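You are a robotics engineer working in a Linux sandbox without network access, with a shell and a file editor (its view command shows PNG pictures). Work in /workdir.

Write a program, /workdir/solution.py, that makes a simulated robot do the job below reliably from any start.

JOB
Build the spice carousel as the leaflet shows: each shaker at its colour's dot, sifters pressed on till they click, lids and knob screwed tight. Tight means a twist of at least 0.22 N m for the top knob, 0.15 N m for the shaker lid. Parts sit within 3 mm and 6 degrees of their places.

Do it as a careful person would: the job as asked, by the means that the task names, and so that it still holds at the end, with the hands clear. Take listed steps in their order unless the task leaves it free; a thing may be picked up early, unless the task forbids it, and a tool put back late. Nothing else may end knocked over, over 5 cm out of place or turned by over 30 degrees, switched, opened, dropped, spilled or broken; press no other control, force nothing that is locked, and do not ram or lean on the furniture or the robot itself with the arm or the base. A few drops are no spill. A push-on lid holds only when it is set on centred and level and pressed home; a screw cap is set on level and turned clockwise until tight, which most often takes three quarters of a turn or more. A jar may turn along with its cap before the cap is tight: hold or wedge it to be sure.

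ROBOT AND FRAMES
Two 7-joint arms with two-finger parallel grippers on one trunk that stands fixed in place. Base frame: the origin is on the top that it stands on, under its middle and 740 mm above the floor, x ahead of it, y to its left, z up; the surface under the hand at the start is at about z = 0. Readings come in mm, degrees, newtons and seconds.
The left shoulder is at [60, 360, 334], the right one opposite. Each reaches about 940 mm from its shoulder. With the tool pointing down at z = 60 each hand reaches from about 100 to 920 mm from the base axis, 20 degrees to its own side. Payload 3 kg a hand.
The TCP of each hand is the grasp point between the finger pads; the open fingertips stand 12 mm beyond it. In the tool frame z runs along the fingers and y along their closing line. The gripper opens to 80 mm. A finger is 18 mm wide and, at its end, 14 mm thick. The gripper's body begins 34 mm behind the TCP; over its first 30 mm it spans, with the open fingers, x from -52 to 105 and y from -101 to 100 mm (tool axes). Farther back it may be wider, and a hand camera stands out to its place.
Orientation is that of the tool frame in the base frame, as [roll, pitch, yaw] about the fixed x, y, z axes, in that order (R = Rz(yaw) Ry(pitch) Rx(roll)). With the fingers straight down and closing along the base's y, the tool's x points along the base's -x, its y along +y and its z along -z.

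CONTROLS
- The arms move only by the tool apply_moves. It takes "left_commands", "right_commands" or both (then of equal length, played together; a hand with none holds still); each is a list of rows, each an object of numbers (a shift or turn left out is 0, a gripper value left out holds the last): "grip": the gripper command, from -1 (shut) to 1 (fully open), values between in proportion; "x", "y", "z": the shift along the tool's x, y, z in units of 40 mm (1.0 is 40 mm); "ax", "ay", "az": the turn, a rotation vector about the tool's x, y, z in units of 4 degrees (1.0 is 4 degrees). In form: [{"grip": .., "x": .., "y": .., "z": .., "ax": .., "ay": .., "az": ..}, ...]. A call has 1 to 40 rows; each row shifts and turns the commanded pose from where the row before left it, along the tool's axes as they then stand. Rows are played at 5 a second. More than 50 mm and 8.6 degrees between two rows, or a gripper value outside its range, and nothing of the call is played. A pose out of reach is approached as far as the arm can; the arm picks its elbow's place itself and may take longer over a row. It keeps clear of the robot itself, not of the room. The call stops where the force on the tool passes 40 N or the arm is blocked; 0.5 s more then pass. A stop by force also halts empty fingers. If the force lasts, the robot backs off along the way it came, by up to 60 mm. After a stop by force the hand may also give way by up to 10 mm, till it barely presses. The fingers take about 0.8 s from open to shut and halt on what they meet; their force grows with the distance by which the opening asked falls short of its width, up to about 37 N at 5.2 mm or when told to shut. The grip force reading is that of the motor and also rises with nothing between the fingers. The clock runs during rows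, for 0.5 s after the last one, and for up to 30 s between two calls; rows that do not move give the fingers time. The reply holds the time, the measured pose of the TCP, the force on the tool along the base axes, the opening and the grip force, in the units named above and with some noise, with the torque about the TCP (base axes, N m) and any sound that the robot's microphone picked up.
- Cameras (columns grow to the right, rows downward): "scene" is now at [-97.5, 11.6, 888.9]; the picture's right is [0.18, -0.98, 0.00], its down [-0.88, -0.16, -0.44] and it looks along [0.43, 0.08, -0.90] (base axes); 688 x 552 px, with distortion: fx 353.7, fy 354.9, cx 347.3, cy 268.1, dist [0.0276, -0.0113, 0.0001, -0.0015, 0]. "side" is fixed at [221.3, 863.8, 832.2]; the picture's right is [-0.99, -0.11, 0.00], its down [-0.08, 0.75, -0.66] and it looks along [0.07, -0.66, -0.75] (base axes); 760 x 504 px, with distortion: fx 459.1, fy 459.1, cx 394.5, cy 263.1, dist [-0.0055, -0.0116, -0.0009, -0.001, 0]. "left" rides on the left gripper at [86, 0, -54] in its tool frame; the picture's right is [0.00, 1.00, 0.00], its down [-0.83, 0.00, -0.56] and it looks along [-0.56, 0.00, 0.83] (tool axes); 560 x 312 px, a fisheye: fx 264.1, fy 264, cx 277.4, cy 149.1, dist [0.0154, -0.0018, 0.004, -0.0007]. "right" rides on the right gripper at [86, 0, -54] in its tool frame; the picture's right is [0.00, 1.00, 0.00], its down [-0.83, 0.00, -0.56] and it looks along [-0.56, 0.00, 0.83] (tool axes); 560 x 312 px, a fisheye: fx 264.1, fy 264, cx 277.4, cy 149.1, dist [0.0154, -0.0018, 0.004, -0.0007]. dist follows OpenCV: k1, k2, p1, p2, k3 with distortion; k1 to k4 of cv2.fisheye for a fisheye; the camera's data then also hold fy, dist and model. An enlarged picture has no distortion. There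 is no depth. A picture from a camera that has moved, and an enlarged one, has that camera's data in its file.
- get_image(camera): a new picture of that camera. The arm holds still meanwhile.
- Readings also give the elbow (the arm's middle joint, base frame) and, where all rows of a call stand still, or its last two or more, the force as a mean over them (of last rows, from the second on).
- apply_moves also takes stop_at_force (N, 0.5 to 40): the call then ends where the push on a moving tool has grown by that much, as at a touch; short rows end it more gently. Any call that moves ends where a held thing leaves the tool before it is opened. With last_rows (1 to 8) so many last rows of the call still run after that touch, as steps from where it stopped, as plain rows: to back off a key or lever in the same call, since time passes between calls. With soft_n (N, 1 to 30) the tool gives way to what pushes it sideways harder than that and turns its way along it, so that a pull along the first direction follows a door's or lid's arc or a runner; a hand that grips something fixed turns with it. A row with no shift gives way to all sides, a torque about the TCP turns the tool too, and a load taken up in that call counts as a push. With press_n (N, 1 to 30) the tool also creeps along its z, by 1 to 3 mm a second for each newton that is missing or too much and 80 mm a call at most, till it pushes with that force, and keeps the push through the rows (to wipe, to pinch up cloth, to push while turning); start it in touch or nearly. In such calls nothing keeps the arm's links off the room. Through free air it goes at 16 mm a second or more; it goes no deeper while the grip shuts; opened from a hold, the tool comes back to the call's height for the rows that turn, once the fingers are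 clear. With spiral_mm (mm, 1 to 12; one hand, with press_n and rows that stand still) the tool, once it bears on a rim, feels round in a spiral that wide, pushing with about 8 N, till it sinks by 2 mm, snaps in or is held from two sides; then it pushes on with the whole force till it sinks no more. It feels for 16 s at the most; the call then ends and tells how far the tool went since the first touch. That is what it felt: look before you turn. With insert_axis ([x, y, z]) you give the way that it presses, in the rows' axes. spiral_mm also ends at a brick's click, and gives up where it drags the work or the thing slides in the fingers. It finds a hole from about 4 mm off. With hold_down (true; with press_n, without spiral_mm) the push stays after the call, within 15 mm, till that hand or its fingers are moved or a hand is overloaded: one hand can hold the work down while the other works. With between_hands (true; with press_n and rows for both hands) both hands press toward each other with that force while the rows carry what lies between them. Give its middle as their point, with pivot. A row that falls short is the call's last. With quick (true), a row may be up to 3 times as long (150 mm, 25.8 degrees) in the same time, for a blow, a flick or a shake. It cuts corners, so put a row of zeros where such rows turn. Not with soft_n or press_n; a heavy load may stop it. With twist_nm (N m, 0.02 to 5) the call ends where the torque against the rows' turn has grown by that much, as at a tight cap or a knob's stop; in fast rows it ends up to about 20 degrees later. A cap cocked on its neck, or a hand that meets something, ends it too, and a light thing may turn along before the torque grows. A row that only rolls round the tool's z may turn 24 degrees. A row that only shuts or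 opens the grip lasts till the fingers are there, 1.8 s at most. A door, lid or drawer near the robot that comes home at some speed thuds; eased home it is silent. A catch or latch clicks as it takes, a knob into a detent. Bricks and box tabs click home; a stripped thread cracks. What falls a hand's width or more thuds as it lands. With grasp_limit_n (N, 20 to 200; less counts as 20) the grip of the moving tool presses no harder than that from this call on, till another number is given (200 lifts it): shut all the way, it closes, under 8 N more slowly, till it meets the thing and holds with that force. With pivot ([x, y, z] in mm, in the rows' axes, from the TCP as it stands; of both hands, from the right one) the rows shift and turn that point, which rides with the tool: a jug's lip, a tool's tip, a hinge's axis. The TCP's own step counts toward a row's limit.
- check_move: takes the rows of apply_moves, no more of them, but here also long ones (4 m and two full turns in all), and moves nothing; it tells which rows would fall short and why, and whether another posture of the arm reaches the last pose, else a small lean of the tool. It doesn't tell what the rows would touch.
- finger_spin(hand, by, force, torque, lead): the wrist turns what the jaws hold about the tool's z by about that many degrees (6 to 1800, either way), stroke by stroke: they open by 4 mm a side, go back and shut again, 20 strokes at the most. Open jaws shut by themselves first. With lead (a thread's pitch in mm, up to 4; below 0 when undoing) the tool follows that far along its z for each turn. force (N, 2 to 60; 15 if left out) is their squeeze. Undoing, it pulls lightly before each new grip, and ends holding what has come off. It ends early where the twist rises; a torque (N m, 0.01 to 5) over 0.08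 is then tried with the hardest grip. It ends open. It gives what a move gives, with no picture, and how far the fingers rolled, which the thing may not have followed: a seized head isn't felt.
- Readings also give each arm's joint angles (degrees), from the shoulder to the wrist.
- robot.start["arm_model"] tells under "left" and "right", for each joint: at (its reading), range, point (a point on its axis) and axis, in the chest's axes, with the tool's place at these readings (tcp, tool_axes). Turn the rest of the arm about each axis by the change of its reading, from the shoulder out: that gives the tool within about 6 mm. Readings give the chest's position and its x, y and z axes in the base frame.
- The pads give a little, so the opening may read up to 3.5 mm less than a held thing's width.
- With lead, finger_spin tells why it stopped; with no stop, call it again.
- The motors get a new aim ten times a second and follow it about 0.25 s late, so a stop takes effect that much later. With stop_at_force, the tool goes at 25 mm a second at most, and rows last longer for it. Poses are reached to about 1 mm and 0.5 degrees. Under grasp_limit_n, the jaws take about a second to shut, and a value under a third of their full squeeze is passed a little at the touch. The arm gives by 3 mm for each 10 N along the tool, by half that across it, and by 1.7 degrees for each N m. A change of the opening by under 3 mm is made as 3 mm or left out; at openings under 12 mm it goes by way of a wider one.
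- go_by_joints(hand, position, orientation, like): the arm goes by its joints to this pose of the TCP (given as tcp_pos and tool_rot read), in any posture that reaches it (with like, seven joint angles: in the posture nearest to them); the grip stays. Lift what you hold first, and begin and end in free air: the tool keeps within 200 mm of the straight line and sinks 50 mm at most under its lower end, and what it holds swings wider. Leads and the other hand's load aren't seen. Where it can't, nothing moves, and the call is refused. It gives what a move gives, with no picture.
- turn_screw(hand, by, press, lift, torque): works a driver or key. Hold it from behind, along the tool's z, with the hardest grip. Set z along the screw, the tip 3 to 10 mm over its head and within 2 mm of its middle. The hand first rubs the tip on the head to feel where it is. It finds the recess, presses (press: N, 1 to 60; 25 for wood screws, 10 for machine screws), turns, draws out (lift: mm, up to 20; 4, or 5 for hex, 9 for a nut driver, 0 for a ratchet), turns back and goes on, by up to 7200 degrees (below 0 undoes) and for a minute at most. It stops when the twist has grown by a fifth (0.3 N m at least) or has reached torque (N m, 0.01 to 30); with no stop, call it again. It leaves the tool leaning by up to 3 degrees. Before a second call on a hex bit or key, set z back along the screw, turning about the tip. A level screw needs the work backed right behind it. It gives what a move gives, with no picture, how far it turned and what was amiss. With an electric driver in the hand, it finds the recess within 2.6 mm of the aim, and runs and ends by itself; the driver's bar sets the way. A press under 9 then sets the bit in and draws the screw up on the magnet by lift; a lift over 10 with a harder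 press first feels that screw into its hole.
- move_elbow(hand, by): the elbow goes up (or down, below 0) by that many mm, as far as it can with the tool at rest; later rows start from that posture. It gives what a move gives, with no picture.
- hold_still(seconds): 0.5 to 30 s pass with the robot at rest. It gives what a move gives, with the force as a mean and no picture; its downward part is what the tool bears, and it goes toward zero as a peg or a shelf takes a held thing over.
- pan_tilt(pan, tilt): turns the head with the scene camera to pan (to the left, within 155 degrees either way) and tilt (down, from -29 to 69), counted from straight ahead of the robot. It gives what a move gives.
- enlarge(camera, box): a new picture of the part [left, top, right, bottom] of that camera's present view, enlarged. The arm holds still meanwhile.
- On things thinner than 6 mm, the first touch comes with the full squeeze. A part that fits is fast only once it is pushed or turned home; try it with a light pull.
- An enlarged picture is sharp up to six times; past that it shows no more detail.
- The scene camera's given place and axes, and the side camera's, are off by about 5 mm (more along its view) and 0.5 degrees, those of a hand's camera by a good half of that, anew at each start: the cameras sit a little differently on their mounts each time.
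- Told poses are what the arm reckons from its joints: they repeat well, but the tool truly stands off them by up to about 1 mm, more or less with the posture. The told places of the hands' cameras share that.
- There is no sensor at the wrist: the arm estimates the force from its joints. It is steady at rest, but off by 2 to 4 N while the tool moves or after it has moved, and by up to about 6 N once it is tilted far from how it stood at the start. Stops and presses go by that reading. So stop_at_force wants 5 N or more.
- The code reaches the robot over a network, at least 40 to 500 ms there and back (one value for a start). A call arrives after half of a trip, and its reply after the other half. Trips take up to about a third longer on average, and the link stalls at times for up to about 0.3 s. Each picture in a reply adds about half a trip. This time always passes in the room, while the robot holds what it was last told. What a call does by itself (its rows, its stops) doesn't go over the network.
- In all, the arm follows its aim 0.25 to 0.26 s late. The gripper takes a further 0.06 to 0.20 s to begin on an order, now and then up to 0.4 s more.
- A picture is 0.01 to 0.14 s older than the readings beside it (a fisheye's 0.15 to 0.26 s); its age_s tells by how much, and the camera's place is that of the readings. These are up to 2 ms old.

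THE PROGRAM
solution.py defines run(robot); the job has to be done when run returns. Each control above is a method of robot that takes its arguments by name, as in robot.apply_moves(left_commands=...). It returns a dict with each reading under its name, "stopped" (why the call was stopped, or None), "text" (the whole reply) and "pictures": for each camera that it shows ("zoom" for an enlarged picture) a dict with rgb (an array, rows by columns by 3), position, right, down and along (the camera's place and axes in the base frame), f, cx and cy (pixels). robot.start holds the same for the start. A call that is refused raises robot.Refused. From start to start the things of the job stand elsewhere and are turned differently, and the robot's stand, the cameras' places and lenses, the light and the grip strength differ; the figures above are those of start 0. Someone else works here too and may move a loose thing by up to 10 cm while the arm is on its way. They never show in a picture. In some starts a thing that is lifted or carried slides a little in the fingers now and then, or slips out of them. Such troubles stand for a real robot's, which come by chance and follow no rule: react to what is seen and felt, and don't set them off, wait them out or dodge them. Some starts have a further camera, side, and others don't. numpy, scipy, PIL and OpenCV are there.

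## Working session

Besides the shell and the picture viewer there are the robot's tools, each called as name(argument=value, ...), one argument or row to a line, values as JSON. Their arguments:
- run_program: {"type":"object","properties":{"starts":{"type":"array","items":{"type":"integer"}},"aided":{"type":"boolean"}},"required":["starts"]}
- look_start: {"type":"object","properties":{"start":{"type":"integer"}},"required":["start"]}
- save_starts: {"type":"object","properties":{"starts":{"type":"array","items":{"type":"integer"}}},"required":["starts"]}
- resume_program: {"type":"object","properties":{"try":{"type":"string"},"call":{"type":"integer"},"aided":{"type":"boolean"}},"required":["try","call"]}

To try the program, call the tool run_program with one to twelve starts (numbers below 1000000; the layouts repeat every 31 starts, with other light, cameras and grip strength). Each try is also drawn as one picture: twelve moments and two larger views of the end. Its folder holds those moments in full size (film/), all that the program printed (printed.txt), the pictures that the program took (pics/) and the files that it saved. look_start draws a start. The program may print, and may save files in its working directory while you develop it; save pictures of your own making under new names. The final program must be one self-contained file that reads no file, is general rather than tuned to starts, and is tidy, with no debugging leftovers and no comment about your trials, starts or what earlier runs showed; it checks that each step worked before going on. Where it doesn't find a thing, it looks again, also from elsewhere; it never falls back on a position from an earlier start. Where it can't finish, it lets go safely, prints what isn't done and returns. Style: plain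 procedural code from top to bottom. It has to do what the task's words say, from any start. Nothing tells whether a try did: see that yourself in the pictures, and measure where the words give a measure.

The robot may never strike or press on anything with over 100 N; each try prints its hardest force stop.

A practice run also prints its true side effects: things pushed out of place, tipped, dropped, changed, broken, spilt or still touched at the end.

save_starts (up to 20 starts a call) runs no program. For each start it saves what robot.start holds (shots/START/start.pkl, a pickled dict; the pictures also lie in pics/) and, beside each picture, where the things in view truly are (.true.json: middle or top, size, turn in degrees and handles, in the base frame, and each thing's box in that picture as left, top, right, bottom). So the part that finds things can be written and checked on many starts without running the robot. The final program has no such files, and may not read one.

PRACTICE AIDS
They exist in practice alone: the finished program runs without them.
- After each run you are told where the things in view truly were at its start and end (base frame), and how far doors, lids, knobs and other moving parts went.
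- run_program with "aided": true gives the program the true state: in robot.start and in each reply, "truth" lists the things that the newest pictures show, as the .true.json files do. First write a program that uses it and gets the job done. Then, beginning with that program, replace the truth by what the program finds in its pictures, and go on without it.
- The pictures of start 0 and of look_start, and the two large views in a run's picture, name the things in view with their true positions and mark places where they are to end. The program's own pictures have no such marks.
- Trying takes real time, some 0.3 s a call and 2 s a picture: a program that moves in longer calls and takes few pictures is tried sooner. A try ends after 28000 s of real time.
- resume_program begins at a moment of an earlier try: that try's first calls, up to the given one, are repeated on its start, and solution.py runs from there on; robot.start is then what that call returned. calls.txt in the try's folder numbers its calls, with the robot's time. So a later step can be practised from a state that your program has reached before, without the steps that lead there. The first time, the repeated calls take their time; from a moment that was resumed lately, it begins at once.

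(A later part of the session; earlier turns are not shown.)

```bash
cd /workdir && cat src/p6*.py src/p7*.py
```

```text
# ---------------------------------------------------------------- going about and looking

def has_lost(hand):
    load = hands[hand]['load']
    return load and gap_of(hand) < GRIP[load['thing']['kind']][1] - 5


def check_load(hand):
    if has_lost(hand):
        raise Setback('the %s has slipped out of the fingers' % hands[hand]['load']['thing']['kind'])


def check_move_done(hand):
    check_load(hand)
    if bot['stopped']:
        raise Setback('the %s hand was %s' % (hand, bot['stopped']))


def go(hand, poses, gap=None, **options):
    """A move through free air."""
    move(hand, poses, gap, **options)
    check_move_done(hand)
    if poses and length(tool(hand)[:3, 3] - poses[-1][:3, 3]) > 7:
        bot['barred'].append((hand, poses[-1]))
        raise Setback('the %s hand has not got where it should' % hand)


def swing_to(hand, pose):
    """Goes to a pose by the joints, which keeps the elbow where the plans reckon with it.

    Where the robot refuses that, the way is halved, down to steps short enough for plain rows.
    """
    joints, step = posture(hand, pose)[0], inverse(tool(hand)) @ pose
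    angles = Rotation.from_matrix(pose[:3, :3]).as_euler('xyz', degrees=True)
    try:
        call('go_by_joints', hand=hand, position=pose[:3, 3].tolist(), orientation=angles.tolist(), like=joints.tolist())
        note_aim(hand, pose)
    except bot['robot'].Refused:
        if length(step[:3, 3]) < 120 and length(rotation_vector(step)) < 45:
            move(hand, [pose], stride=36)
        else:
            swing_to(hand, forward(hand, (joints_of(hand) + joints) / 2)[0])
            swing_to(hand, pose)
    check_move_done(hand)


def cross_to(hand, goal, gap):
    """Takes a hand up, across and down to a pose."""
    top, stations = route(hand, goal, max(gap or 0, gap_of(hand)))
    stride = 36 if hands[hand]['load'] else 48
    if top[2, 3] > hands[hand]['aim'][2, 3] + 3:
        go(hand, [top], stride=stride)
    for station in stations:
        swing_to(hand, station)
    go(hand, [goal], gap, stride=stride, rest=2)


def park(hand):
    goal = hand_pose(*PARK[hand])
    if length(tool(hand)[:3, 3] - goal[:3, 3]) > 15:
        if not room:
            go(hand, [shift(z=goal[2, 3] - tool(hand)[2, 3]) @ tool(hand)])
        cross_to(hand, goal, 80)


def travel(hand, goal, gap=None):
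    """Takes a hand to a pose in free air, with the other one out of the way."""
    park(other_hand(hand))
    bot['working'] = hand
    step = inverse(hands[hand]['aim']) @ goal
    try:
        if length(step[:2, 3]) < 20 and length(rotation_vector(step)) < 8:
            go(hand, [goal], gap, stride=36, rest=2)
        else:
            cross_to(hand, goal, gap)
    except Setback:
        if not has_lost(hand):
            bot['barred'].append((hand, goal))
        raise
    if length(tool(hand)[:3, 3] - goal[:3, 3]) > 2:
        go(hand, [goal], rest=2)


def look_round(point, aside=0, only=None):
    """Looks at the table round a point with a hand's camera."""
    hand, pose = view_pose(point, aside, only)
    if hand:
        travel(hand, pose, 80)
        take_in(snap(hand, [*point[:2], 25], 175))


def park_both():
    for hand in HANDS:
        park(hand)


def look_from_head():
    park_both()
    for x, y in itertools.product((190, 520), (-380, -50, 280, 610)):
        take_in(scene_snap((x, y, 0), 230))


def search(found, hints):
    """Looks at the hinted places and then all over the table, from two sides, till found() holds."""
    table = bot['table']
    grid = [np.array([x, y, 0]) for x in np.linspace(130, table['back'] - 140, 3)
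            for y in np.linspace(table['right'] + 110, table['left'] - 130, 6)]
    grid.sort(key=lambda place: apart(hints, place).min())
    for aside in (0, 100):
        for index, place in enumerate(list(hints) + grid):
            if found():
                return
            if index == len(hints) + 2:
                look_from_head()
            if not found():
                look_round(place, aside)
    if not found():
        raise Setback('a part is nowhere to be seen')


def confirm(thing, only=None):
    """Looks at a loose thing from near by. Gives it as it now stands, or None if it is not there."""
    for aside in (0, 100):
        began = bot['time_s']
        look_round(place_of(thing), aside, only)
        same = [other for other in loose(thing['kind'])
                if other['seen'] > began and apart(place_of(other), place_of(thing)) < 30]
        if same:
            return min(same, key=lambda other: apart(place_of(other), place_of(thing)))
        if not any(other is thing for other in things):
            return None
    forget(thing)
    return None


def screens_round(hand, thing):
    """What may hide a thing from a hand's camera."""
    load = hands[hand]['load']
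    screens = solids_of(other for other in things if other is not thing and other is not (load and load['thing'])
                        and apart(place_of(other), place_of(thing)) < 200)
    if load:
        screens += part_solids(load['thing']['kind'], tool(hand) @ load['grip'])
    return screens + room[2:]


def locate(hand, thing, reach, swing=0):
    """A close look at an upright thing near its known pose: its pose and how well that agrees."""
    kind = thing['kind']
    bot['picture'] = snap(hand, carry(thing['pose'], [0, 0, 0.7 * RIMS[kind][0][1]]),
                          1.15 * max(RADIUS[kind], 0.55 * RIMS[kind][0][1]) + reach)
    return match_standing(bot['picture'], kind, thing['pose'], reach, swing, screens_round(hand, thing))


def viewpoints(point, **options):
    """Takes a hand to one side of a point after the other, and yields the hand each time."""
    for aside in (0, 70, -70, 140):
        hand, pose = view_pose(point, aside, **options)
        if hand:
            travel(hand, pose, 80)
            yield hand


def name_spice(shaker):
    """Reads a shaker's label from the side."""
    for hand in viewpoints(place_of(shaker), leans=(10, 0, -8)):
        pose, worth = locate(hand, shaker, 10, 6)
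        spice = worth > 0.5 and read_label(bot['picture'], pose, screens_round(hand, shaker))
        if spice:
            return spice
    raise Setback('the label of a shaker cannot be read')


def views_round(hand, mark):
    """Poses from which a hand's camera sees a part from several sides and distances."""
    arm, top = hands[hand], top_of(mark['kind'], mark['pose'])
    middle = bearing(top - arm['shoulder']) + 180 + np.sign(arm['axes'][6, 2]) * arm['limits'][6].mean() / 2
    solids, views = obstacles(hand, None), []
    for roll, lean, height, aside in ((60, 0, 150, 20), (60, -15, 70, -20), (10, -15, 150, 0), (0, 0, 70, 20),
                                      (-50, -15, 100, -20), (-100, 0, 70, 0), (-100, -15, 150, -30)):
        poses = [hand_pose(top + [0, 0, height + extra] + aside * towards(middle + roll + 90), middle + roll, lean)
                 for extra in (0, 40, 80)]
        views += [pose for pose in poses if ease(hand, [pose], hand_points(80), solids, 15) > 15][:1]
    return views


def calibrate(hand):
    """Finds how the hand's camera sits on its mount, from several views of one part."""
    marks = sorted((thing for thing in loose() if thing['kind'] in ('ring', 'sifter', 'lid', 'knob')),
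                   key=lambda thing: abs(apart(place_of(thing), hands[hand]['shoulder']) - 500)
                   + 60 * (thing['kind'] in ('lid', 'knob')) + 90 * (7 - len(views_round(hand, thing))))
    mark = marks and confirm(marks[bot['attempt'] % len(marks)], [hand])
    if not mark:
        raise Setback('no part to check the camera on')
    top, views = top_of(mark['kind'], mark['pose']) * [0, 0, 1], []
    for pose in views_round(hand, mark):
        travel(hand, pose)
        seen, worth = locate(hand, mark, 8)
        if worth > 0.55:
            views.append((bot['picture'], carry(inverse(bot['picture']['camera']), seen[:3, 3] + top)))

    def misfit(values):
        errors = [values[:3] / 3, values[3:6] / 0.5, values[8:] / 1.0]
        for picture, seen in views:
            error = carry(inverse(mounted_camera(picture['tool'], picture['told'], values[:6])), values[6:] + top) - seen
            depth = error @ unit(seen)
            errors += [(error - depth * unit(seen)) / 0.12, [depth]]
        return np.concatenate(errors)

    fit = least_squares(misfit, np.r_[np.zeros(6), place_of(mark)])
    if len(views) < 5 or np.abs(fit.fun).max() > 6:
        raise Setback('the views of the %s do not agree' % mark['kind'])
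    hands[hand]['mount'] = fit.x[:6]
    look_round(place_of(mark), 0, [hand])


def correct_head(overview, from_head):
    """Finds the head camera's error from parts that the hands have seen too, and takes it out."""
    eye = overview['camera'][:3, 3]
    pairs = [(top_of(old['kind'], old['pose']), top_of(new['kind'], new['pose']))
             for old in from_head for new in loose(old['kind'])
             if new['seen'] > old['seen'] and apart(place_of(old), place_of(new)) < 28]

    def error_of(values):
        return shift(*(eye + values[:3])) @ turn(*values[3:]) @ shift(*-eye)

    def corrected(point, error):
        origin, end = carry(error, eye), carry(error, point)
        return origin + (end - origin) * (point[2] - origin[2]) / (end[2] - origin[2])

    def misfit(values):
        errors = [(corrected(old, error_of(values)) - new)[:2] / 1.5 for old, new in pairs]
        return np.concatenate([values[:3] / 6, values[3:] / 0.5] + errors)

    bot['head_error'] = error_of(least_squares(misfit, np.zeros(6), loss='soft_l1').x)
    for old in from_head:
        top = top_of(old['kind'], old['pose'])
        old['pose'] = shift(*(corrected(top, bot['head_error']) - top)) @ old['pose']
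    map_room(dict(overview, camera=bot['head_error'] @ overview['camera']))


def find_all():
    """Looks for the parts that the robot itself hides from its head."""
    eye = np.array(bot['robot'].start['pictures']['scene']['position'])
    hints = [np.array([110.0, 0, 0])]
    for hand in HANDS:
        shoulder = hands[hand]['shoulder']
        hints.append(shoulder * [1, 1, 0] + 230 * towards(bearing(shoulder - eye) / 2))
    search(lambda: all(len(loose(kind)) >= count for kind, count in COUNT.items()), hints)


def survey():
    """Maps the room and the parts, and finds the cameras' errors. Tells whether that worked."""
    if not persist(park_both):
        return False
    overview = scene_snap((450, 130, 0), 640)
    map_room(overview)
    look_from_head()
    from_head = list(things)
    if not all(persist(calibrate, hand) for hand in HANDS):
        return False
    correct_head(overview, from_head)
    return persist(find_all)


# ---------------------------------------------------------------- handling parts

def fit_in_hand(picture, kind, pose, reach):
    """A held part's pose in a picture, free to have slid and swung between the fingers."""
    axes, middle = picture['tool'][:3, :3].T, picture['tool'][:3, 3]
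    for swings in (np.arange(-28, 29, 4), np.arange(-3, 4, 1.5))[reach < 5:]:
        edges = edges_in_view(picture, kind, pose)
        if len(edges[0]) < 12:
            return pose, 0.0
        poses = [nudged(pose, middle, np.r_[0, 0, 0, swing * axes[1]]) for swing in sorted(swings, key=abs)]
        pose, step = coarse_match(picture, edges, poses, axes[[0, 2]], reach)
        reach = 2 * step
    freedom = [np.r_[3 * axes[0], 0, 0, 0], np.r_[0.3 * axes[1], 0, 0, 0], np.r_[2 * axes[2], 0, 0, 0],
               np.r_[0, 0, 0, 3 * axes[1]]]
    if SYMMETRY[kind]:
        freedom += [np.r_[0, 0, 0, 3 * pose[:3, 2]], np.r_[0, 0, 0, 0.5 * axes[0]]]
    pose = refine([(picture, edges)], pose, freedom, 0.5)
    return pose, agreement(picture, pose, edges)


def snap_load(hand, kind, pose):
    height = RIMS[kind][0][1]
    return snap(hand, carry(pose, [0, 0, height / 2]), 1.15 * max(RADIUS[kind], height / 2) + 8)


def look_in_hand(hand):
    """Measures anew how the part sits in the fingers, against the look that it had when taken.

    Tells whether it could be made out.
    """
    load = hands[hand]['load']
    kind, pose = load['thing']['kind'], tool(hand) @ load['grip'] @ inverse(load['bias'])
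    picture = snap_load(hand, kind, pose)
    seen, worth = fit_in_hand(picture, kind, pose, 2)
    if worth < 0.88 * load['worth']:
        seen, worth = max((seen, worth), fit_in_hand(picture, kind, pose, 12), key=lambda fit: fit[1])
    if worth > 0.6 * load['worth']:
        load['grip'] = inverse(tool(hand)) @ seen @ load['bias']
    return worth > 0.6 * load['worth']


def take(hand, thing, grasp):
    """Grips a loose thing, notes how it sits in the fingers and lifts it."""
    kind, (_, width) = thing['kind'], GRIP[thing['kind']]
    travel(hand, grasp @ shift(z=-70), opening(kind))
    pose, worth = locate(hand, thing, 8, SYMMETRY[kind] / 8)
    if worth < 0.5 or apart(pose[:3, 3], place_of(thing)) > 7:
        lose_sight_of(thing)
        raise Setback('the %s is no longer where it was' % kind)
    pose[2, 3] = level_of(pose)
    lead = HEIGHT[kind] + level_of(thing['pose']) - grasp[2, 3] + 22
    grasp = shift(*(pose[:2, 3] - place_of(thing)[:2]), pose[2, 3] - level_of(thing['pose'])) @ grasp
    thing['pose'] = pose
    go(hand, [grasp @ shift(z=-lead)])
    go(hand, [grasp], stop_at_force=10, rest=1)
    go(hand, [], 0)
    if abs(gap_of(hand) - width) > 3.5:
        raise Setback('the fingers have missed the %s' % kind)
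    across = unit(tool(hand)[:3, 1] * [1, 1, 0])
    pose = shift(*across * (across @ (tool(hand)[:3, 3] - pose[:3, 3]))) @ pose
    seen, worth = fit_in_hand(snap_load(hand, kind, pose), kind, pose, 3)
    if SYMMETRY[kind]:
        pose = pose @ turn(z=bearing((inverse(pose) @ seen)[:3, 0]))
    if apart(top_of(kind, seen), top_of(kind, pose)) > 1:
        pose = shift(*(top_of(kind, seen) - top_of(kind, pose))[:2]) @ pose
    hands[hand]['load'] = dict(thing=thing, grip=inverse(tool(hand)) @ pose, bias=inverse(seen) @ pose, worth=worth)
    lift = 26 if pose[2, 3] else 6
    go(hand, [shift(z=lift) @ tool(hand), shift(z=lift) @ tool(hand) @ shift(z=lift - 70)], stride=20)


def let_go(hand, rise=65):
    """Opens the fingers where they stand and draws the hand up."""
    thing, grip = hands[hand]['load']['thing'], hands[hand]['load']['grip']
    thing['pose'], hands[hand]['load'] = upright(tool(hand) @ grip), None
    move(hand, [], opening(thing['kind']))
    go(hand, [shift(z=rise) @ tool(hand)], stride=24, rest=2)


def put_down(hand, spot):
    """Sets the held part down on a spot of the table."""
    load = hands[hand]['load']
    worth, angle, _ = best_placing(hand, load['thing'], load['grip'], spot)
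    if worth <= 0:
        raise Setback('no room to set the %s down' % load['thing']['kind'])
    travel(hand, over_seat(load['grip'], spot, angle, hover_height(spot)))
    sure = look_in_hand(hand)
    go(hand, [over_seat(load['grip'], spot, angle, 8 if sure else 25)], stride=24, rest=2)
    move(hand, [over_seat(load['grip'], spot, angle, -2 if sure else -20)], stride=3, stop_at_force=7)
    check_load(hand)
    let_go(hand)
    load['thing']['pose'][2, 3] = 0


def follow_carousel(hand, reach=8):
    """Looks where the carousel stands now and moves what is known of its parts along.

    Tells whether it was there.
    """
    base = (fitted('rack') or fitted('foot'))[0]
    pose, worth = locate(hand, base, reach, min(reach, SYMMETRY[base['kind']] / 2))
    if worth > 0.42:
        pose[2, 3] = base['pose'][2, 3]
        change = upright(pose @ inverse(base['pose']))
        for part in fitted():
            part['pose'] = change @ part['pose']
    return worth > 0.42


def height_over(hand, seat):
    """How far the held part is above its seat."""
    return (tool(hand) @ hands[hand]['load']['grip'])[2, 3] - seat_pose(seat)[2, 3]


def downwards(hand):
    return -tool(hand)[2, :3]


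def sight_seat(hand, kind, mate):
    """Looks, from over the seat, where the part that bears it stands now."""
    if kind != 'rack' and not follow_carousel(hand):
        raise Setback('the carousel is not where it was')
    if mate['kind'] not in ('foot', 'rack'):
        pose, worth = locate(hand, mate, 4, SYMMETRY[mate['kind']] / 15)
        if worth < 0.42:
            raise Setback('the %s is not where it was' % mate['kind'])
        mate['pose'] = pose


def close_in(hand, seat, angle, height):
    """Measures the grip anew and, if the hand then has room, brings the part to this height over its seat."""
    load = hands[hand]['load']
    if not look_in_hand(hand):
        raise Setback('the %s does not sit in the fingers as it should' % load['thing']['kind'])
    roomy = placing_ease(hand, load['thing'], load['grip'], seat, angle) > 0
    if roomy:
        go(hand, [over_seat(load['grip'], seat, angle, height)], stride=24, rest=2)
    return roomy


def bring(hand, seat):
    """Sets the held part on its seat, or over the rod. Tells how far the hand can turn it there."""
    load = hands[hand]['load']
    kind = load['thing']['kind']
    for attempt in range(4):
        worth, angle, stroke = best_placing(hand, load['thing'], load['grip'], seat)
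        if worth <= 0:
            raise Setback('no room to set the %s on its place' % kind)
        travel(hand, over_seat(load['grip'], seat, angle, hover_height(seat)))
        sight_seat(hand, kind, seat['mate'])
        if (close_in(hand, seat, angle, seat['meets'] + 12) and close_in(hand, seat, angle, seat['meets'] + 4)
                and lower_onto(hand, seat, angle, attempt or kind != 'shaker')):
            return stroke
        go(hand, [shift(z=hover_height(seat) - height_over(hand, seat)) @ tool(hand)], stride=15)
    raise Setback('the %s will not go onto its place' % kind)


def lower_onto(hand, seat, angle, feel):
    """Lowers the held part till it touches and, with feel, finds the way in. Tells whether it is down."""
    load = hands[hand]['load']
    kind = load['thing']['kind']
    goal = lowest_pose(kind, load['grip'], seat, angle)
    if kind not in ('ring', 'rack'):
        goal = shift(z=seat['rests'] - 2) @ goal
    move(hand, [goal], stride=3, stop_at_force=7)
    check_load(hand)
    if feel and height_over(hand, seat) > seat['rests'] + 2:
        move(hand, [], rest=5, press_n=8, spiral_mm=3, insert_axis=downwards(hand).tolist())
        check_load(hand)
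        if height_over(hand, seat) < seat['meets'] - 2:
            move(hand, [shift(z=goal[2, 3] - tool(hand)[2, 3]) @ tool(hand)], stop_at_force=8)
    return height_over(hand, seat) < seat['rests'] + 2


def clicked():
    return 'snap' in bot['heard'] or 'click' in bot['heard']


def press_sifter(hand, seat):
    """Lets the sifter go and presses it with the shut fingertips. Tells whether it has clicked."""
    bot['heard'] = ''
    let_go(hand, 28)
    slant = lean_of(tool(hand))
    touch = hand_pose(carry(seat_pose(seat), [0, 0, HEIGHT['sifter'] + 5]), heading_of(tool(hand)), slant)
    touch = touch @ shift(-9 * np.sign(slant), 0, -12)
    go(hand, [shift(z=6) @ touch], 0, rest=4)
    idle, step = push_of(hand), rows_through(np.eye(4), [shift(*1.4 * downwards(hand))], 40)
    move(hand, [touch], rest=1, stride=4)
    for _ in range(14):
        if clicked() or bot['stopped'] or push_of(hand) - idle > 30:
            break
        call('apply_moves', **{hand + '_commands': step})
    hands[hand]['aim'] = tool(hand)
    move(hand, [shift(z=20) @ tool(hand)], stride=10)
    go(hand, [shift(z=40) @ tool(hand)], opening('sifter'), rest=2)
    return clicked()


def swing_round(hand, centre, angle, sink=0.0, **options):
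    """Turns the tool about the vertical through a point, anticlockwise, sinking as it goes."""
    start, count = hands[hand]['aim'], int(abs(angle) / 8.2) + 1
    return move(hand, [shift(z=-sink * share) @ spun(start, centre, angle * share)
                       for share in np.linspace(0, 1, count + 1)[1:]], **options)


def twist(hand, asked):
    """The torque against a clockwise turn, by the reading and by the wrist's lag behind the asked heading."""
    reading = -np.array(bot[hand + '_moment']) @ tool(hand)[:3, 2]
    return (reading + wrap(heading_of(tool(hand)) - asked) / WRIST_GIVE) / 2


def tighten(hand, centre, asked, angle, torque):
    """Turns clockwise in small steps, pushing so that the carousel stays. Tells whether the twist was reached."""
    idle, twists = push_of(hand), []
    for turned in range(3, int(angle) + 1, 3):
        if swing_round(hand, centre, -3, np.clip((idle + 8 - push_of(hand)) * ARM_GIVE, 0, 1)):
            break
        twists.append(twist(hand, asked - turned))
        if len(twists) > 2 and np.mean(twists[-3:]) > torque:
            move(hand, [shift(z=max(push_of(hand) - idle, 0) * ARM_GIVE) @ hands[hand]['aim']])
            return True
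    return False


def screw_down(hand, seat, stroke):
    """Turns the held knob or lid clockwise, stroke by stroke. Tells whether it has become tight.

    The thread runs free for most of its length; the twist felt there is the measure for the rest.
    """
    load, start = hands[hand]['load'], tool(hand)
    kind, centre = load['thing']['kind'], (start @ load['grip'])[:3, 3]
    free, idle = seat['thread'] - 15, [0.1]
    for turned in range(0, seat['thread'] + 300, stroke):
        if turned:
            start = shift(z=tool(hand)[2, 3] - start[2, 3]) @ start
            move(hand, [], opening(kind))
            swing_round(hand, centre, (heading_of(start) - heading_of(tool(hand)) + 20) % 360 - 20)
            move(hand, [start], rest=1)
            move(hand, [], 0)
        quick, asked = np.clip(free - turned, 0, stroke), heading_of(tool(hand))
        move(hand, [shift(z=-1.5) @ hands[hand]['aim']])
        if quick and swing_round(hand, centre, -quick, seat['pitch'] * quick / 360, twist_nm=0.7):
            free = 0
            continue
        if quick:
            idle.append(twist(hand, asked - quick))
        if tighten(hand, centre, asked - quick, stroke - quick, seat['torque'] + np.median(idle)):
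            return turned + stroke > seat['thread'] - 60
    return False
```

```bash
cd /workdir && cat src/p8*.py; echo ------; cat dev/exp6.py; echo -----; cat dev/debug.py; cat dev/ed.py dev/mk dev/ev dev/show
```

```text
# ---------------------------------------------------------------- the job

def recover():
    """Frees the hands after a setback: what is still held is put down, and they rise."""
    for hand in HANDS:
        load = hands[hand]['load']
        hands[hand]['aim'] = tool(hand)
        if has_lost(hand):
            load['thing']['pose'] = upright(tool(hand) @ load['grip'])
            lose_sight_of(load['thing'])
            hands[hand]['load'] = load = None
        if load:
            spots = (spot for spot in free_spots(load['thing'], hand)
                     if best_placing(hand, load['thing'], load['grip'], spot)[0] > 3)
            spot = next(spots, None)
            if not spot:
                raise Setback('no free spot for the %s' % load['thing']['kind'])
            put_down(hand, spot)
        elif tool(hand)[2, 3] < 200:
            move(hand, [], min(max(gap_of(hand) + 13, 40), 80))
            move(hand, [tool(hand) @ shift(z=-50)], stride=20)


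def persist(step, *arguments):
    """Carries out a step, and after a setback frees the hands and tries again. Tells whether it worked."""
    bot['barred'] = []
    for attempt in range(12):
        try:
            if attempt:
                recover()
            if attempt == 7:
                bot['barred'] = []
            bot['attempt'] = attempt
            step(*arguments)
            return True
        except (Setback, bot['robot'].Refused) as setback:
            print('%.0f s: %s' % (bot['time_s'], setback))
    return False


def fresh(kind, key):
    """The loose part of this kind that the key ranks first, just seen from near by."""
    for _ in range(4):
        search(lambda: loose(kind), [bot.get('last seen', place_of(things[0]))])
        thing = min(loose(kind), key=key)
        bot['last seen'] = place_of(thing)
        if place_of(thing)[2] > 20 or (thing := confirm(thing)):
            return thing
    raise Setback('the %s cannot be made out' % kind)


def carry_to(thing, spots):
    plan = spots and plan_carry(thing, spots)
    if not plan:
        raise Setback('no way to take the %s' % thing['kind'])
    hand, grasp, spot = plan
    take(hand, thing, grasp)
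    put_down(hand, spot)


def set_aside(thing):
    """Moves a thing to a place where it is out of the way and easier to take."""
    carry_to(thing, free_spots(thing, 'left' if place_of(thing)[1] > 60 else 'right'))


def stand_foot():
    """The foot is stood where both hands can work on it, with nothing in the way."""
    if bot['site'] is None:
        bot['site'] = choose_site(fresh('foot', lambda thing: thing['blur']))
    for _ in range(14):
        look_round(bot['site'])
        crowd = [thing for thing in loose() if thing['kind'] != 'foot'
                 and apart(place_of(thing), bot['site']) < berth(thing['kind']) - 4]
        if crowd:
            thing = confirm(max(crowd, key=lambda thing: HEIGHT[thing['kind']]))
            if thing:
                set_aside(thing)
        else:
            foot = fresh('foot', lambda thing: thing['blur'])
            if apart(place_of(foot), bot['site']) < 8:
                foot.update(fitted=True, pose=shift(*place_of(foot)[:2]))
                return
            carry_to(foot, [spot_at(bot['site'])])
    raise Setback('the place for the carousel is not clear yet')


def find_carousel():
    """Looks where the carousel stands and, while the rack is empty, which pocket has which dot."""
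    base = (fitted('rack') or fitted('foot'))[0]
    for hand in viewpoints(place_of(base)):
        if not (follow_carousel(hand, 25) or follow_carousel(hand, 110)):
            continue
        if len(fitted()) == 1:
            base['fitted'] = apart(place_of(base), bot['site']) < 15
        if base['kind'] == 'foot' or fitted('shaker'):
            return
        base['pockets'] = read_dots(bot['picture'], base['pose'], screens_round(hand, base))
        if base['pockets']:
            return
    raise Setback('the carousel cannot be made out')


def open_seats(kind, spice=None):
    """The seats that wait for a part of this kind; for a shaker, those of its spice or of any."""
    if kind == 'shaker':
        rack, taken = fitted('rack')[0], [shaker['spice'] for shaker in fitted('shaker')]
        return [dict(seat_on(rack, kind, pocket), spice=name) for name, pocket in rack['pockets'].items()
                if name not in taken and spice in (None, name)]
    return [seat_on(mate, kind) for mate in fitted(FIT[kind]['on'])
            if not any(part['mate'] is mate for part in fitted(kind))]


def check_seated(hand, thing, seat, sure):
    """Looks whether a part sits on its seat, as a click or a twist may have made sure, and notes it as fitted."""
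    kind, goal = thing['kind'], seat_pose(seat)
    thing['pose'] = goal
    pose, worth = locate(hand, thing, 4, {'rack': 36, 'shaker': 6}.get(kind, 0))
    seated = worth > 0.42 and apart(pose[:3, 3], goal[:3, 3]) < 3.5 and abs(pose[2, 3] - goal[2, 3]) < 2.3
    if not (seated or sure):
        thing['pose'] = pose
        if worth < 0.42:
            lose_sight_of(thing)
        raise Setback('the %s does not sit on its place' % kind)
    if seated:
        thing['pose'] = shift(z=goal[2, 3] - pose[2, 3]) @ pose
    thing.update(fitted=True, mate=seat['mate'], spice=seat.get('spice'))


def fit_next(kind):
    """Takes a loose part of this kind to its seat and fixes it there."""
    for _ in range(3):
        thing = fresh(kind, lambda thing: apart(place_of(thing), bot['site']))
        seats = open_seats(kind, name_spice(thing) if kind == 'shaker' else None)
        if not seats:
            raise Setback('no place is left for this %s' % kind)
        plan = plan_carry(thing, seats)
        if plan:
            break
        set_aside(thing)
    else:
        raise Setback('no way to bring the %s to its place' % kind)
    hand, grasp, seat = plan
    if kind == 'rack':
        grip = inverse(grasp) @ thing['pose']
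        travel(hand, shift(z=100) @ lowest_pose(kind, grip, seat, best_placing(hand, thing, grip, seat)[1]))
        if not follow_carousel(hand):
            raise Setback('the foot is not where it was')
    take(hand, thing, grasp)
    stroke = bring(hand, seat)
    if kind == 'sifter':
        sure = press_sifter(hand, seat)
    else:
        sure = stroke and screw_down(hand, seat, stroke)
        if kind == 'lid':
            swing_round(hand, seat_pose(seat)[:3, 3], 5.5)
        let_go(hand)
    check_seated(hand, thing, seat, sure)


def due():
    """The kinds of parts that are still to be fitted, in the leaflet's order."""
    return [kind for kind in ('foot', *FIT) if len(fitted(kind)) < COUNT[kind]]


def advance():
    """Does the leaflet's next step."""
    if fitted() and (bot['attempt'] or due()[0] == 'shaker' and not fitted('shaker')):
        find_carousel()
    if fitted():
        fit_next(due()[0])
    else:
        stand_foot()


def withdraw():
    recover()
    park_both()


def run(robot):
    set_up(robot)
    if survey():
        while due() and persist(advance):
            pass
    if not persist(withdraw):
        for hand in HANDS:
            if hands[hand]['load']:
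                move(hand, [shift(z=-tool(hand)[2, 3]) @ tool(hand)], stride=5, stop_at_force=6)
                move(hand, [], 80)
                move(hand, [shift(z=100) @ tool(hand)], stride=20)
    for kind in due():
        print('not done: %d x %s' % (COUNT[kind] - len(fitted(kind)), kind))
------

def hooking(grip, seat, angle, tilt=12, depth=2.3, out=2.2, back=1.5):
    level = over_seat(grip, seat, angle, seat['meets'] - depth)
    side = towards(heading_of(level))
    edge = carry(seat_pose(seat), [0, 0, seat['meets'] - depth]) + 15 * side
    def pose(aside, slant, up=0): return nudged(level, edge, np.r_[aside * side + [0, 0, up], slant * np.cross([0, 0, 1], side)])
    return ([pose(out, tilt, 6)] * 2 + [pose(out, tilt)] * 2 + [pose(-back, tilt)] * 2
            + [pose(-back, slant) for slant in np.linspace(tilt, 0, 7)] + [pose(-back, 0), pose(0, 0, -1)])

def run(robot):
    set_up(robot); survey()
    COUNT.update(sleeve=0, knob=0, shaker=3)
    while due()[0] != 'sifter' and persist(advance): pass
    variants = ((12, 3.2, 3.5, 2.5), (16, 3.2, 3.5, 2.5), (16, 4.2, 4, 2.5))
    for number, mate in enumerate(fitted('shaker')):
        for attempt in range(3):
            try:
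                thing = fresh('sifter', lambda t: apart(place_of(t), place_of(mate)))
                hand, grasp, seat = plan_carry(thing, [seat_on(mate, 'sifter')]); take(hand, thing, grasp); break
            except Setback as e: print(e); recover()
        load = hands[hand]['load']
        _, angle, _ = best_placing(hand, thing, load['grip'], seat)
        for ex, ey in ((0, 0), (2, 0), (-2, 0), (0, 1.2), (0, -1.2), (0, 1.7), (0, -1.7), (0, 2.3), (0, -2.3)):
            line = ''
            for variant in variants:
                travel(hand, over_seat(load['grip'], seat, angle, hover_height(seat)))
                sight_seat(hand, 'sifter', mate) if variant is variants[0] else mate.update(pose=locate(hand, mate, 4, 6)[0])
                look_in_hand(hand)
                h = heading_of(tool(hand)); err = shift(*(ex * towards(h) + ey * towards(h + 90)))
                go(hand, [err @ over_seat(load['grip'], seat, angle, seat['meets'] + 8)], stride=24, rest=2)
                f0 = push_of(hand)
                move(hand, [err @ p for p in hooking(load['grip'], seat, angle, *variant)], stride=3, rest=1)
                line += ' | %.1f F %4.1f l %.0f %s' % (height_over(hand, seat), push_of(hand) - f0, lean_of(tool(hand)), bot['heard'])
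                bot['heard'] = ''
                go(hand, [shift(z=20) @ tool(hand)], stride=8)
            print(hand, ex, ey, line, 'grip z %.1f' % load['grip'][2, 3])
        recover(); forget(thing)
-----


# ================================================================ development logging
import pickle, os, time, traceback
np.set_printoptions(precision=1, suppress=True, linewidth=200)
DBG = dict(n=0, depth=0)
def log(*a):
    with open('log.txt', 'a') as f: print('%6.1f c%d' % (bot.get('time_s', 0), DBG.get('calls', 0)), ' ' * DBG['depth'], *a, file=f)
def ps(pose): return '(%.1f %.1f %.1f y%.1f t%.1f)' % (*pose[:3, 3], bearing(pose[:3, 0]), tilt_of(pose))
def hs(pose): return '(%.1f %.1f %.1f h%.1f l%.1f)' % (*pose[:3, 3], heading_of(pose), lean_of(pose))
def keep(pic, name, items=(), **extra):
    DBG['n'] += 1
    d = {k: v for k, v in pic.items() if k not in ('field', 'rgb')}
    d.update(jpg=cv2.imencode('.jpg', pic['rgb'], [1, 93])[1], items=[(k, p.copy()) for k, p in items], **extra)
    pickle.dump(d, open('e%03d_%s.pkl' % (DBG['n'], name), 'wb'))
    return 'e%03d' % DBG['n']
def traced(name, before=None, after=None):
    inner = globals()[name]
    def outer(*a, **k):
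        if before: log(name, before(*a, **k)); DBG['depth'] += 1
        try: r = inner(*a, **k)
        except Exception as e:
            if not getattr(e, 'logged', 0): log('!!', name, repr(e)[:300]); e.logged = 1
            raise
        finally:
            if before: DBG['depth'] -= 1
        if after: log(name, '->', after(r, *a, **k))
        return r
    globals()[name] = outer
_call = call
def call(control, **k):
    r = _call(control, **k); DBG['calls'] = DBG.get('calls', 0) + 1
    std = ('time_s', 'left_', 'right_', 'chest', 'head', 'left joints', 'right joints', 'stopped in', 'stops so far')
    rest = [l[:200] for l in r['text'].splitlines() if not l.startswith(std)] if control != 'enlarge' else []
    if r['stopped'] or rest:
        h = k.get('hand') or ('left' if 'left_commands' in k else 'right')
        log('  .', (r['stopped'] or '').split(';')[0].replace('the force on the tool changed by as much as was asked', 'touch')[11:170], rest or '', hs(tool(h)), 'F', r[h + '_wrist_force'], 'M', r[h + '_moment'], 'gap', gap_of(h))
    return r
def st(h): return '%s F%s M%s gap %s' % (hs(tool(h)), bot[h + '_wrist_force'], bot[h + '_moment'], gap_of(h))
traced('take_in', None, lambda r, p: keep(p, 'wide', [(t['kind'], t['pose']) for t in things], room=list(room), fitted=[(t['kind'], t['pose']) for t in fitted()]) + ' ' + ' '.join('%s(%.0f,%.0f)' % (t['kind'], *place_of(t)[:2]) for t in loose() if t['seen'] == bot['time_s'] and 'tool' in p) + ' | %d loose' % len(loose()))
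traced('locate', None, lambda r, h, t, *a: '%s %s %s was %s w %.2f' % (keep(bot['picture'], t['kind'], [(t['kind'], r[0])], guess=t['pose'], others=[(o['kind'], o['pose']) for o in things if o is not t]), t['kind'], ps(r[0]), ps(t['pose']), r[1]))
traced('fit_in_hand', None, lambda r, p, kind, pose, reach: '%s %s reach %s shift %s turn %s w %.2f' % (keep(p, 'held' + kind, [(kind, r[0])], guess=pose), kind, reach, (r[0][:3, 3] - pose[:3, 3]) @ p['tool'][:3, :3], rotation_vector(r[0] @ inverse(pose)) @ p['tool'][:3, :3], r[1]))
traced('calibrate', lambda h: h, lambda r, h: np.array2string(hands[h]['mount'], precision=2))
traced('correct_head', None, lambda r, o, f: '%s %s leaflet %s table %s' % (keep(o, 'overview', room=list(room)), ps(bot['head_error']), ps(inverse(room[2][0])), [float(bot['table'][k]) for k in ('back', 'right', 'left')]))
traced('choose_site', None, lambda r, f: '%s foot %s' % (r, place_of(f)))
traced('plan_carry', None, lambda r, t, s: '%s %s %s' % (t['kind'], place_of(t), r and (r[0], hs(r[1]), ps(seat_pose(r[2])))))
traced('fit_next', lambda k: '=========== ' + k)
traced('take', lambda h, t, g: h + ' ' + t['kind'], lambda r, h, *a: st(h))
traced('bring', lambda h, s: h, lambda r, h, s: 'stroke %s over %.1f off %s %s J %s' % (r, height_over(h, s), ((tool(h) @ hands[h]['load']['grip'])[:2, 3] - seat_pose(s)[:2, 3]), st(h), joints_of(h).round()))
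traced('tighten', None, lambda r, h, c, asked, angle, torque: '%s angle %s limit %.2f %s' % (r, angle, torque, st(h)))
traced('screw_down', None, lambda r, h, *a: '%s %s' % (r, st(h)))
traced('twist', None, lambda r, h, asked: '%.2f lag %.1f Fz %.1f %s' % (r, wrap(heading_of(tool(h)) - asked), push_of(h), hs(tool(h))))
traced('press_sifter', None, lambda r, h, l: '%s' % r)
traced('read_dots', None, lambda r, *a: r)
traced('spice_of', None, lambda r, c, k: '%s %s' % (r, c.round(2).tolist()))
traced('put_down', lambda h, s: '%s %s' % (h, seat_pose(s)[:2, 3]))
traced('lower_onto', None, lambda r, h, s, *a: '%s over %.1f %s' % (r, height_over(h, s), st(h)))
traced('recover', lambda: '')
traced('find_carousel', lambda: ''); traced('search', None, None); traced('travel', None, None); traced('check_seated', None, None)
_persist = persist
def persist(step, *a):
    pickle.dump((things, hands, room, {k: v for k, v in bot.items() if k not in ('robot', 'pictures', 'picture')}, DBG, bot['robot'].start), open('state_c%04d.pkl' % DBG.get('calls', 0), 'wb'))
    return _persist(step, *a)
RESUME = None
def restore(robot):
    t, h, r, b, d, start = pickle.load(open(RESUME, 'rb'))
    now = {k: v for k, v in robot.start.items() if k != 'pictures'}
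    robot.start.update(start)
    things[:] = t; hands.update(h); room[:] = r; bot.update(b, robot=robot); bot.update(now); DBG.update(d)
_set_up, _survey = set_up, survey
def set_up(robot): restore(robot) if RESUME else _set_up(robot)
def survey(): return RESUME or _survey()
_run = run
def run(robot):
    t0 = time.process_time()
    try: _run(robot)
    except Exception: log(traceback.format_exc()); raise
    log('END cpu %.0f' % (time.process_time() - t0), [(t['kind'], t.get('spice'), ps(t['pose'])) for t in fitted()])
_swing = swing_to
def swing_to(h, p):
    n = DBG.get('calls', 0); _swing(h, p)
    if DBG.get('calls', 0) > n + 1 or abs(joints_of(h)[2]) > 15: log('swing_to odd', hs(p), joints_of(h).round())
import re, glob
def _where(pattern):
    hits = [f for f in sorted(glob.glob('/workdir/src/p*.py')) if re.search(pattern, open(f).read(), re.M)]
    assert len(hits) == 1, (pattern, hits)
    return hits[0]
def sub(old, new):
    path = _where(re.escape(old)); s = open(path).read()
    assert s.count(old) == 1, (path, old[:60], s.count(old))
    open(path, 'w').write(s.replace(old, new))
def subdef(name, new):
    path = _where(r'^def %s\(' % name); s = open(path).read()
    m = re.search(r'^def %s\(.*?(?=^def |^@|^# ---|\Z)' % name, s, re.S | re.M)
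    open(path, 'w').write(s[:m.start()] + (new.strip('\n') + '\n\n\n' if new.strip() else '') + s[m.end():])
#!/bin/bash
# mk [run call]: builds the logging version, optionally resuming from a checkpoint
cd /workdir; python3 dev/build.py dev/debug.py
if [ -n "$1" ]; then f=$(ls /workdir/runs/$1*/state_c$(printf %04d $2).pkl); sed -i "s#^RESUME = None#RESUME = '$f'#" solution.py; echo $f; fi
#!/bin/bash
# ev RUN: notable events of a batch
for d in /workdir/runs/$1_*; do echo "== $(basename $d) $(tail -1 $d/log.txt | cut -c1-30)"; grep -a "!!\|Traceback\|Error\|odd\|crack\|blocked\|left the tool\|press_sifter -> False\|screw_down -> False\|leant" $d/log.txt | cut -c1-${2:-170} | head -${3:-14}; done
#!/usr/bin/env python3
import sys
exec(open('/workdir/dev/off.py').read())
a=[x for x in sys.argv[2:] if x!='plain']
n=len(a); show(sys.argv[1],[int(x) for x in a],2 if n<=4 else 3 if n<=6 else 4,1 if n<=2 else .75 if n<=6 else .55,'plain' in sys.argv)
```

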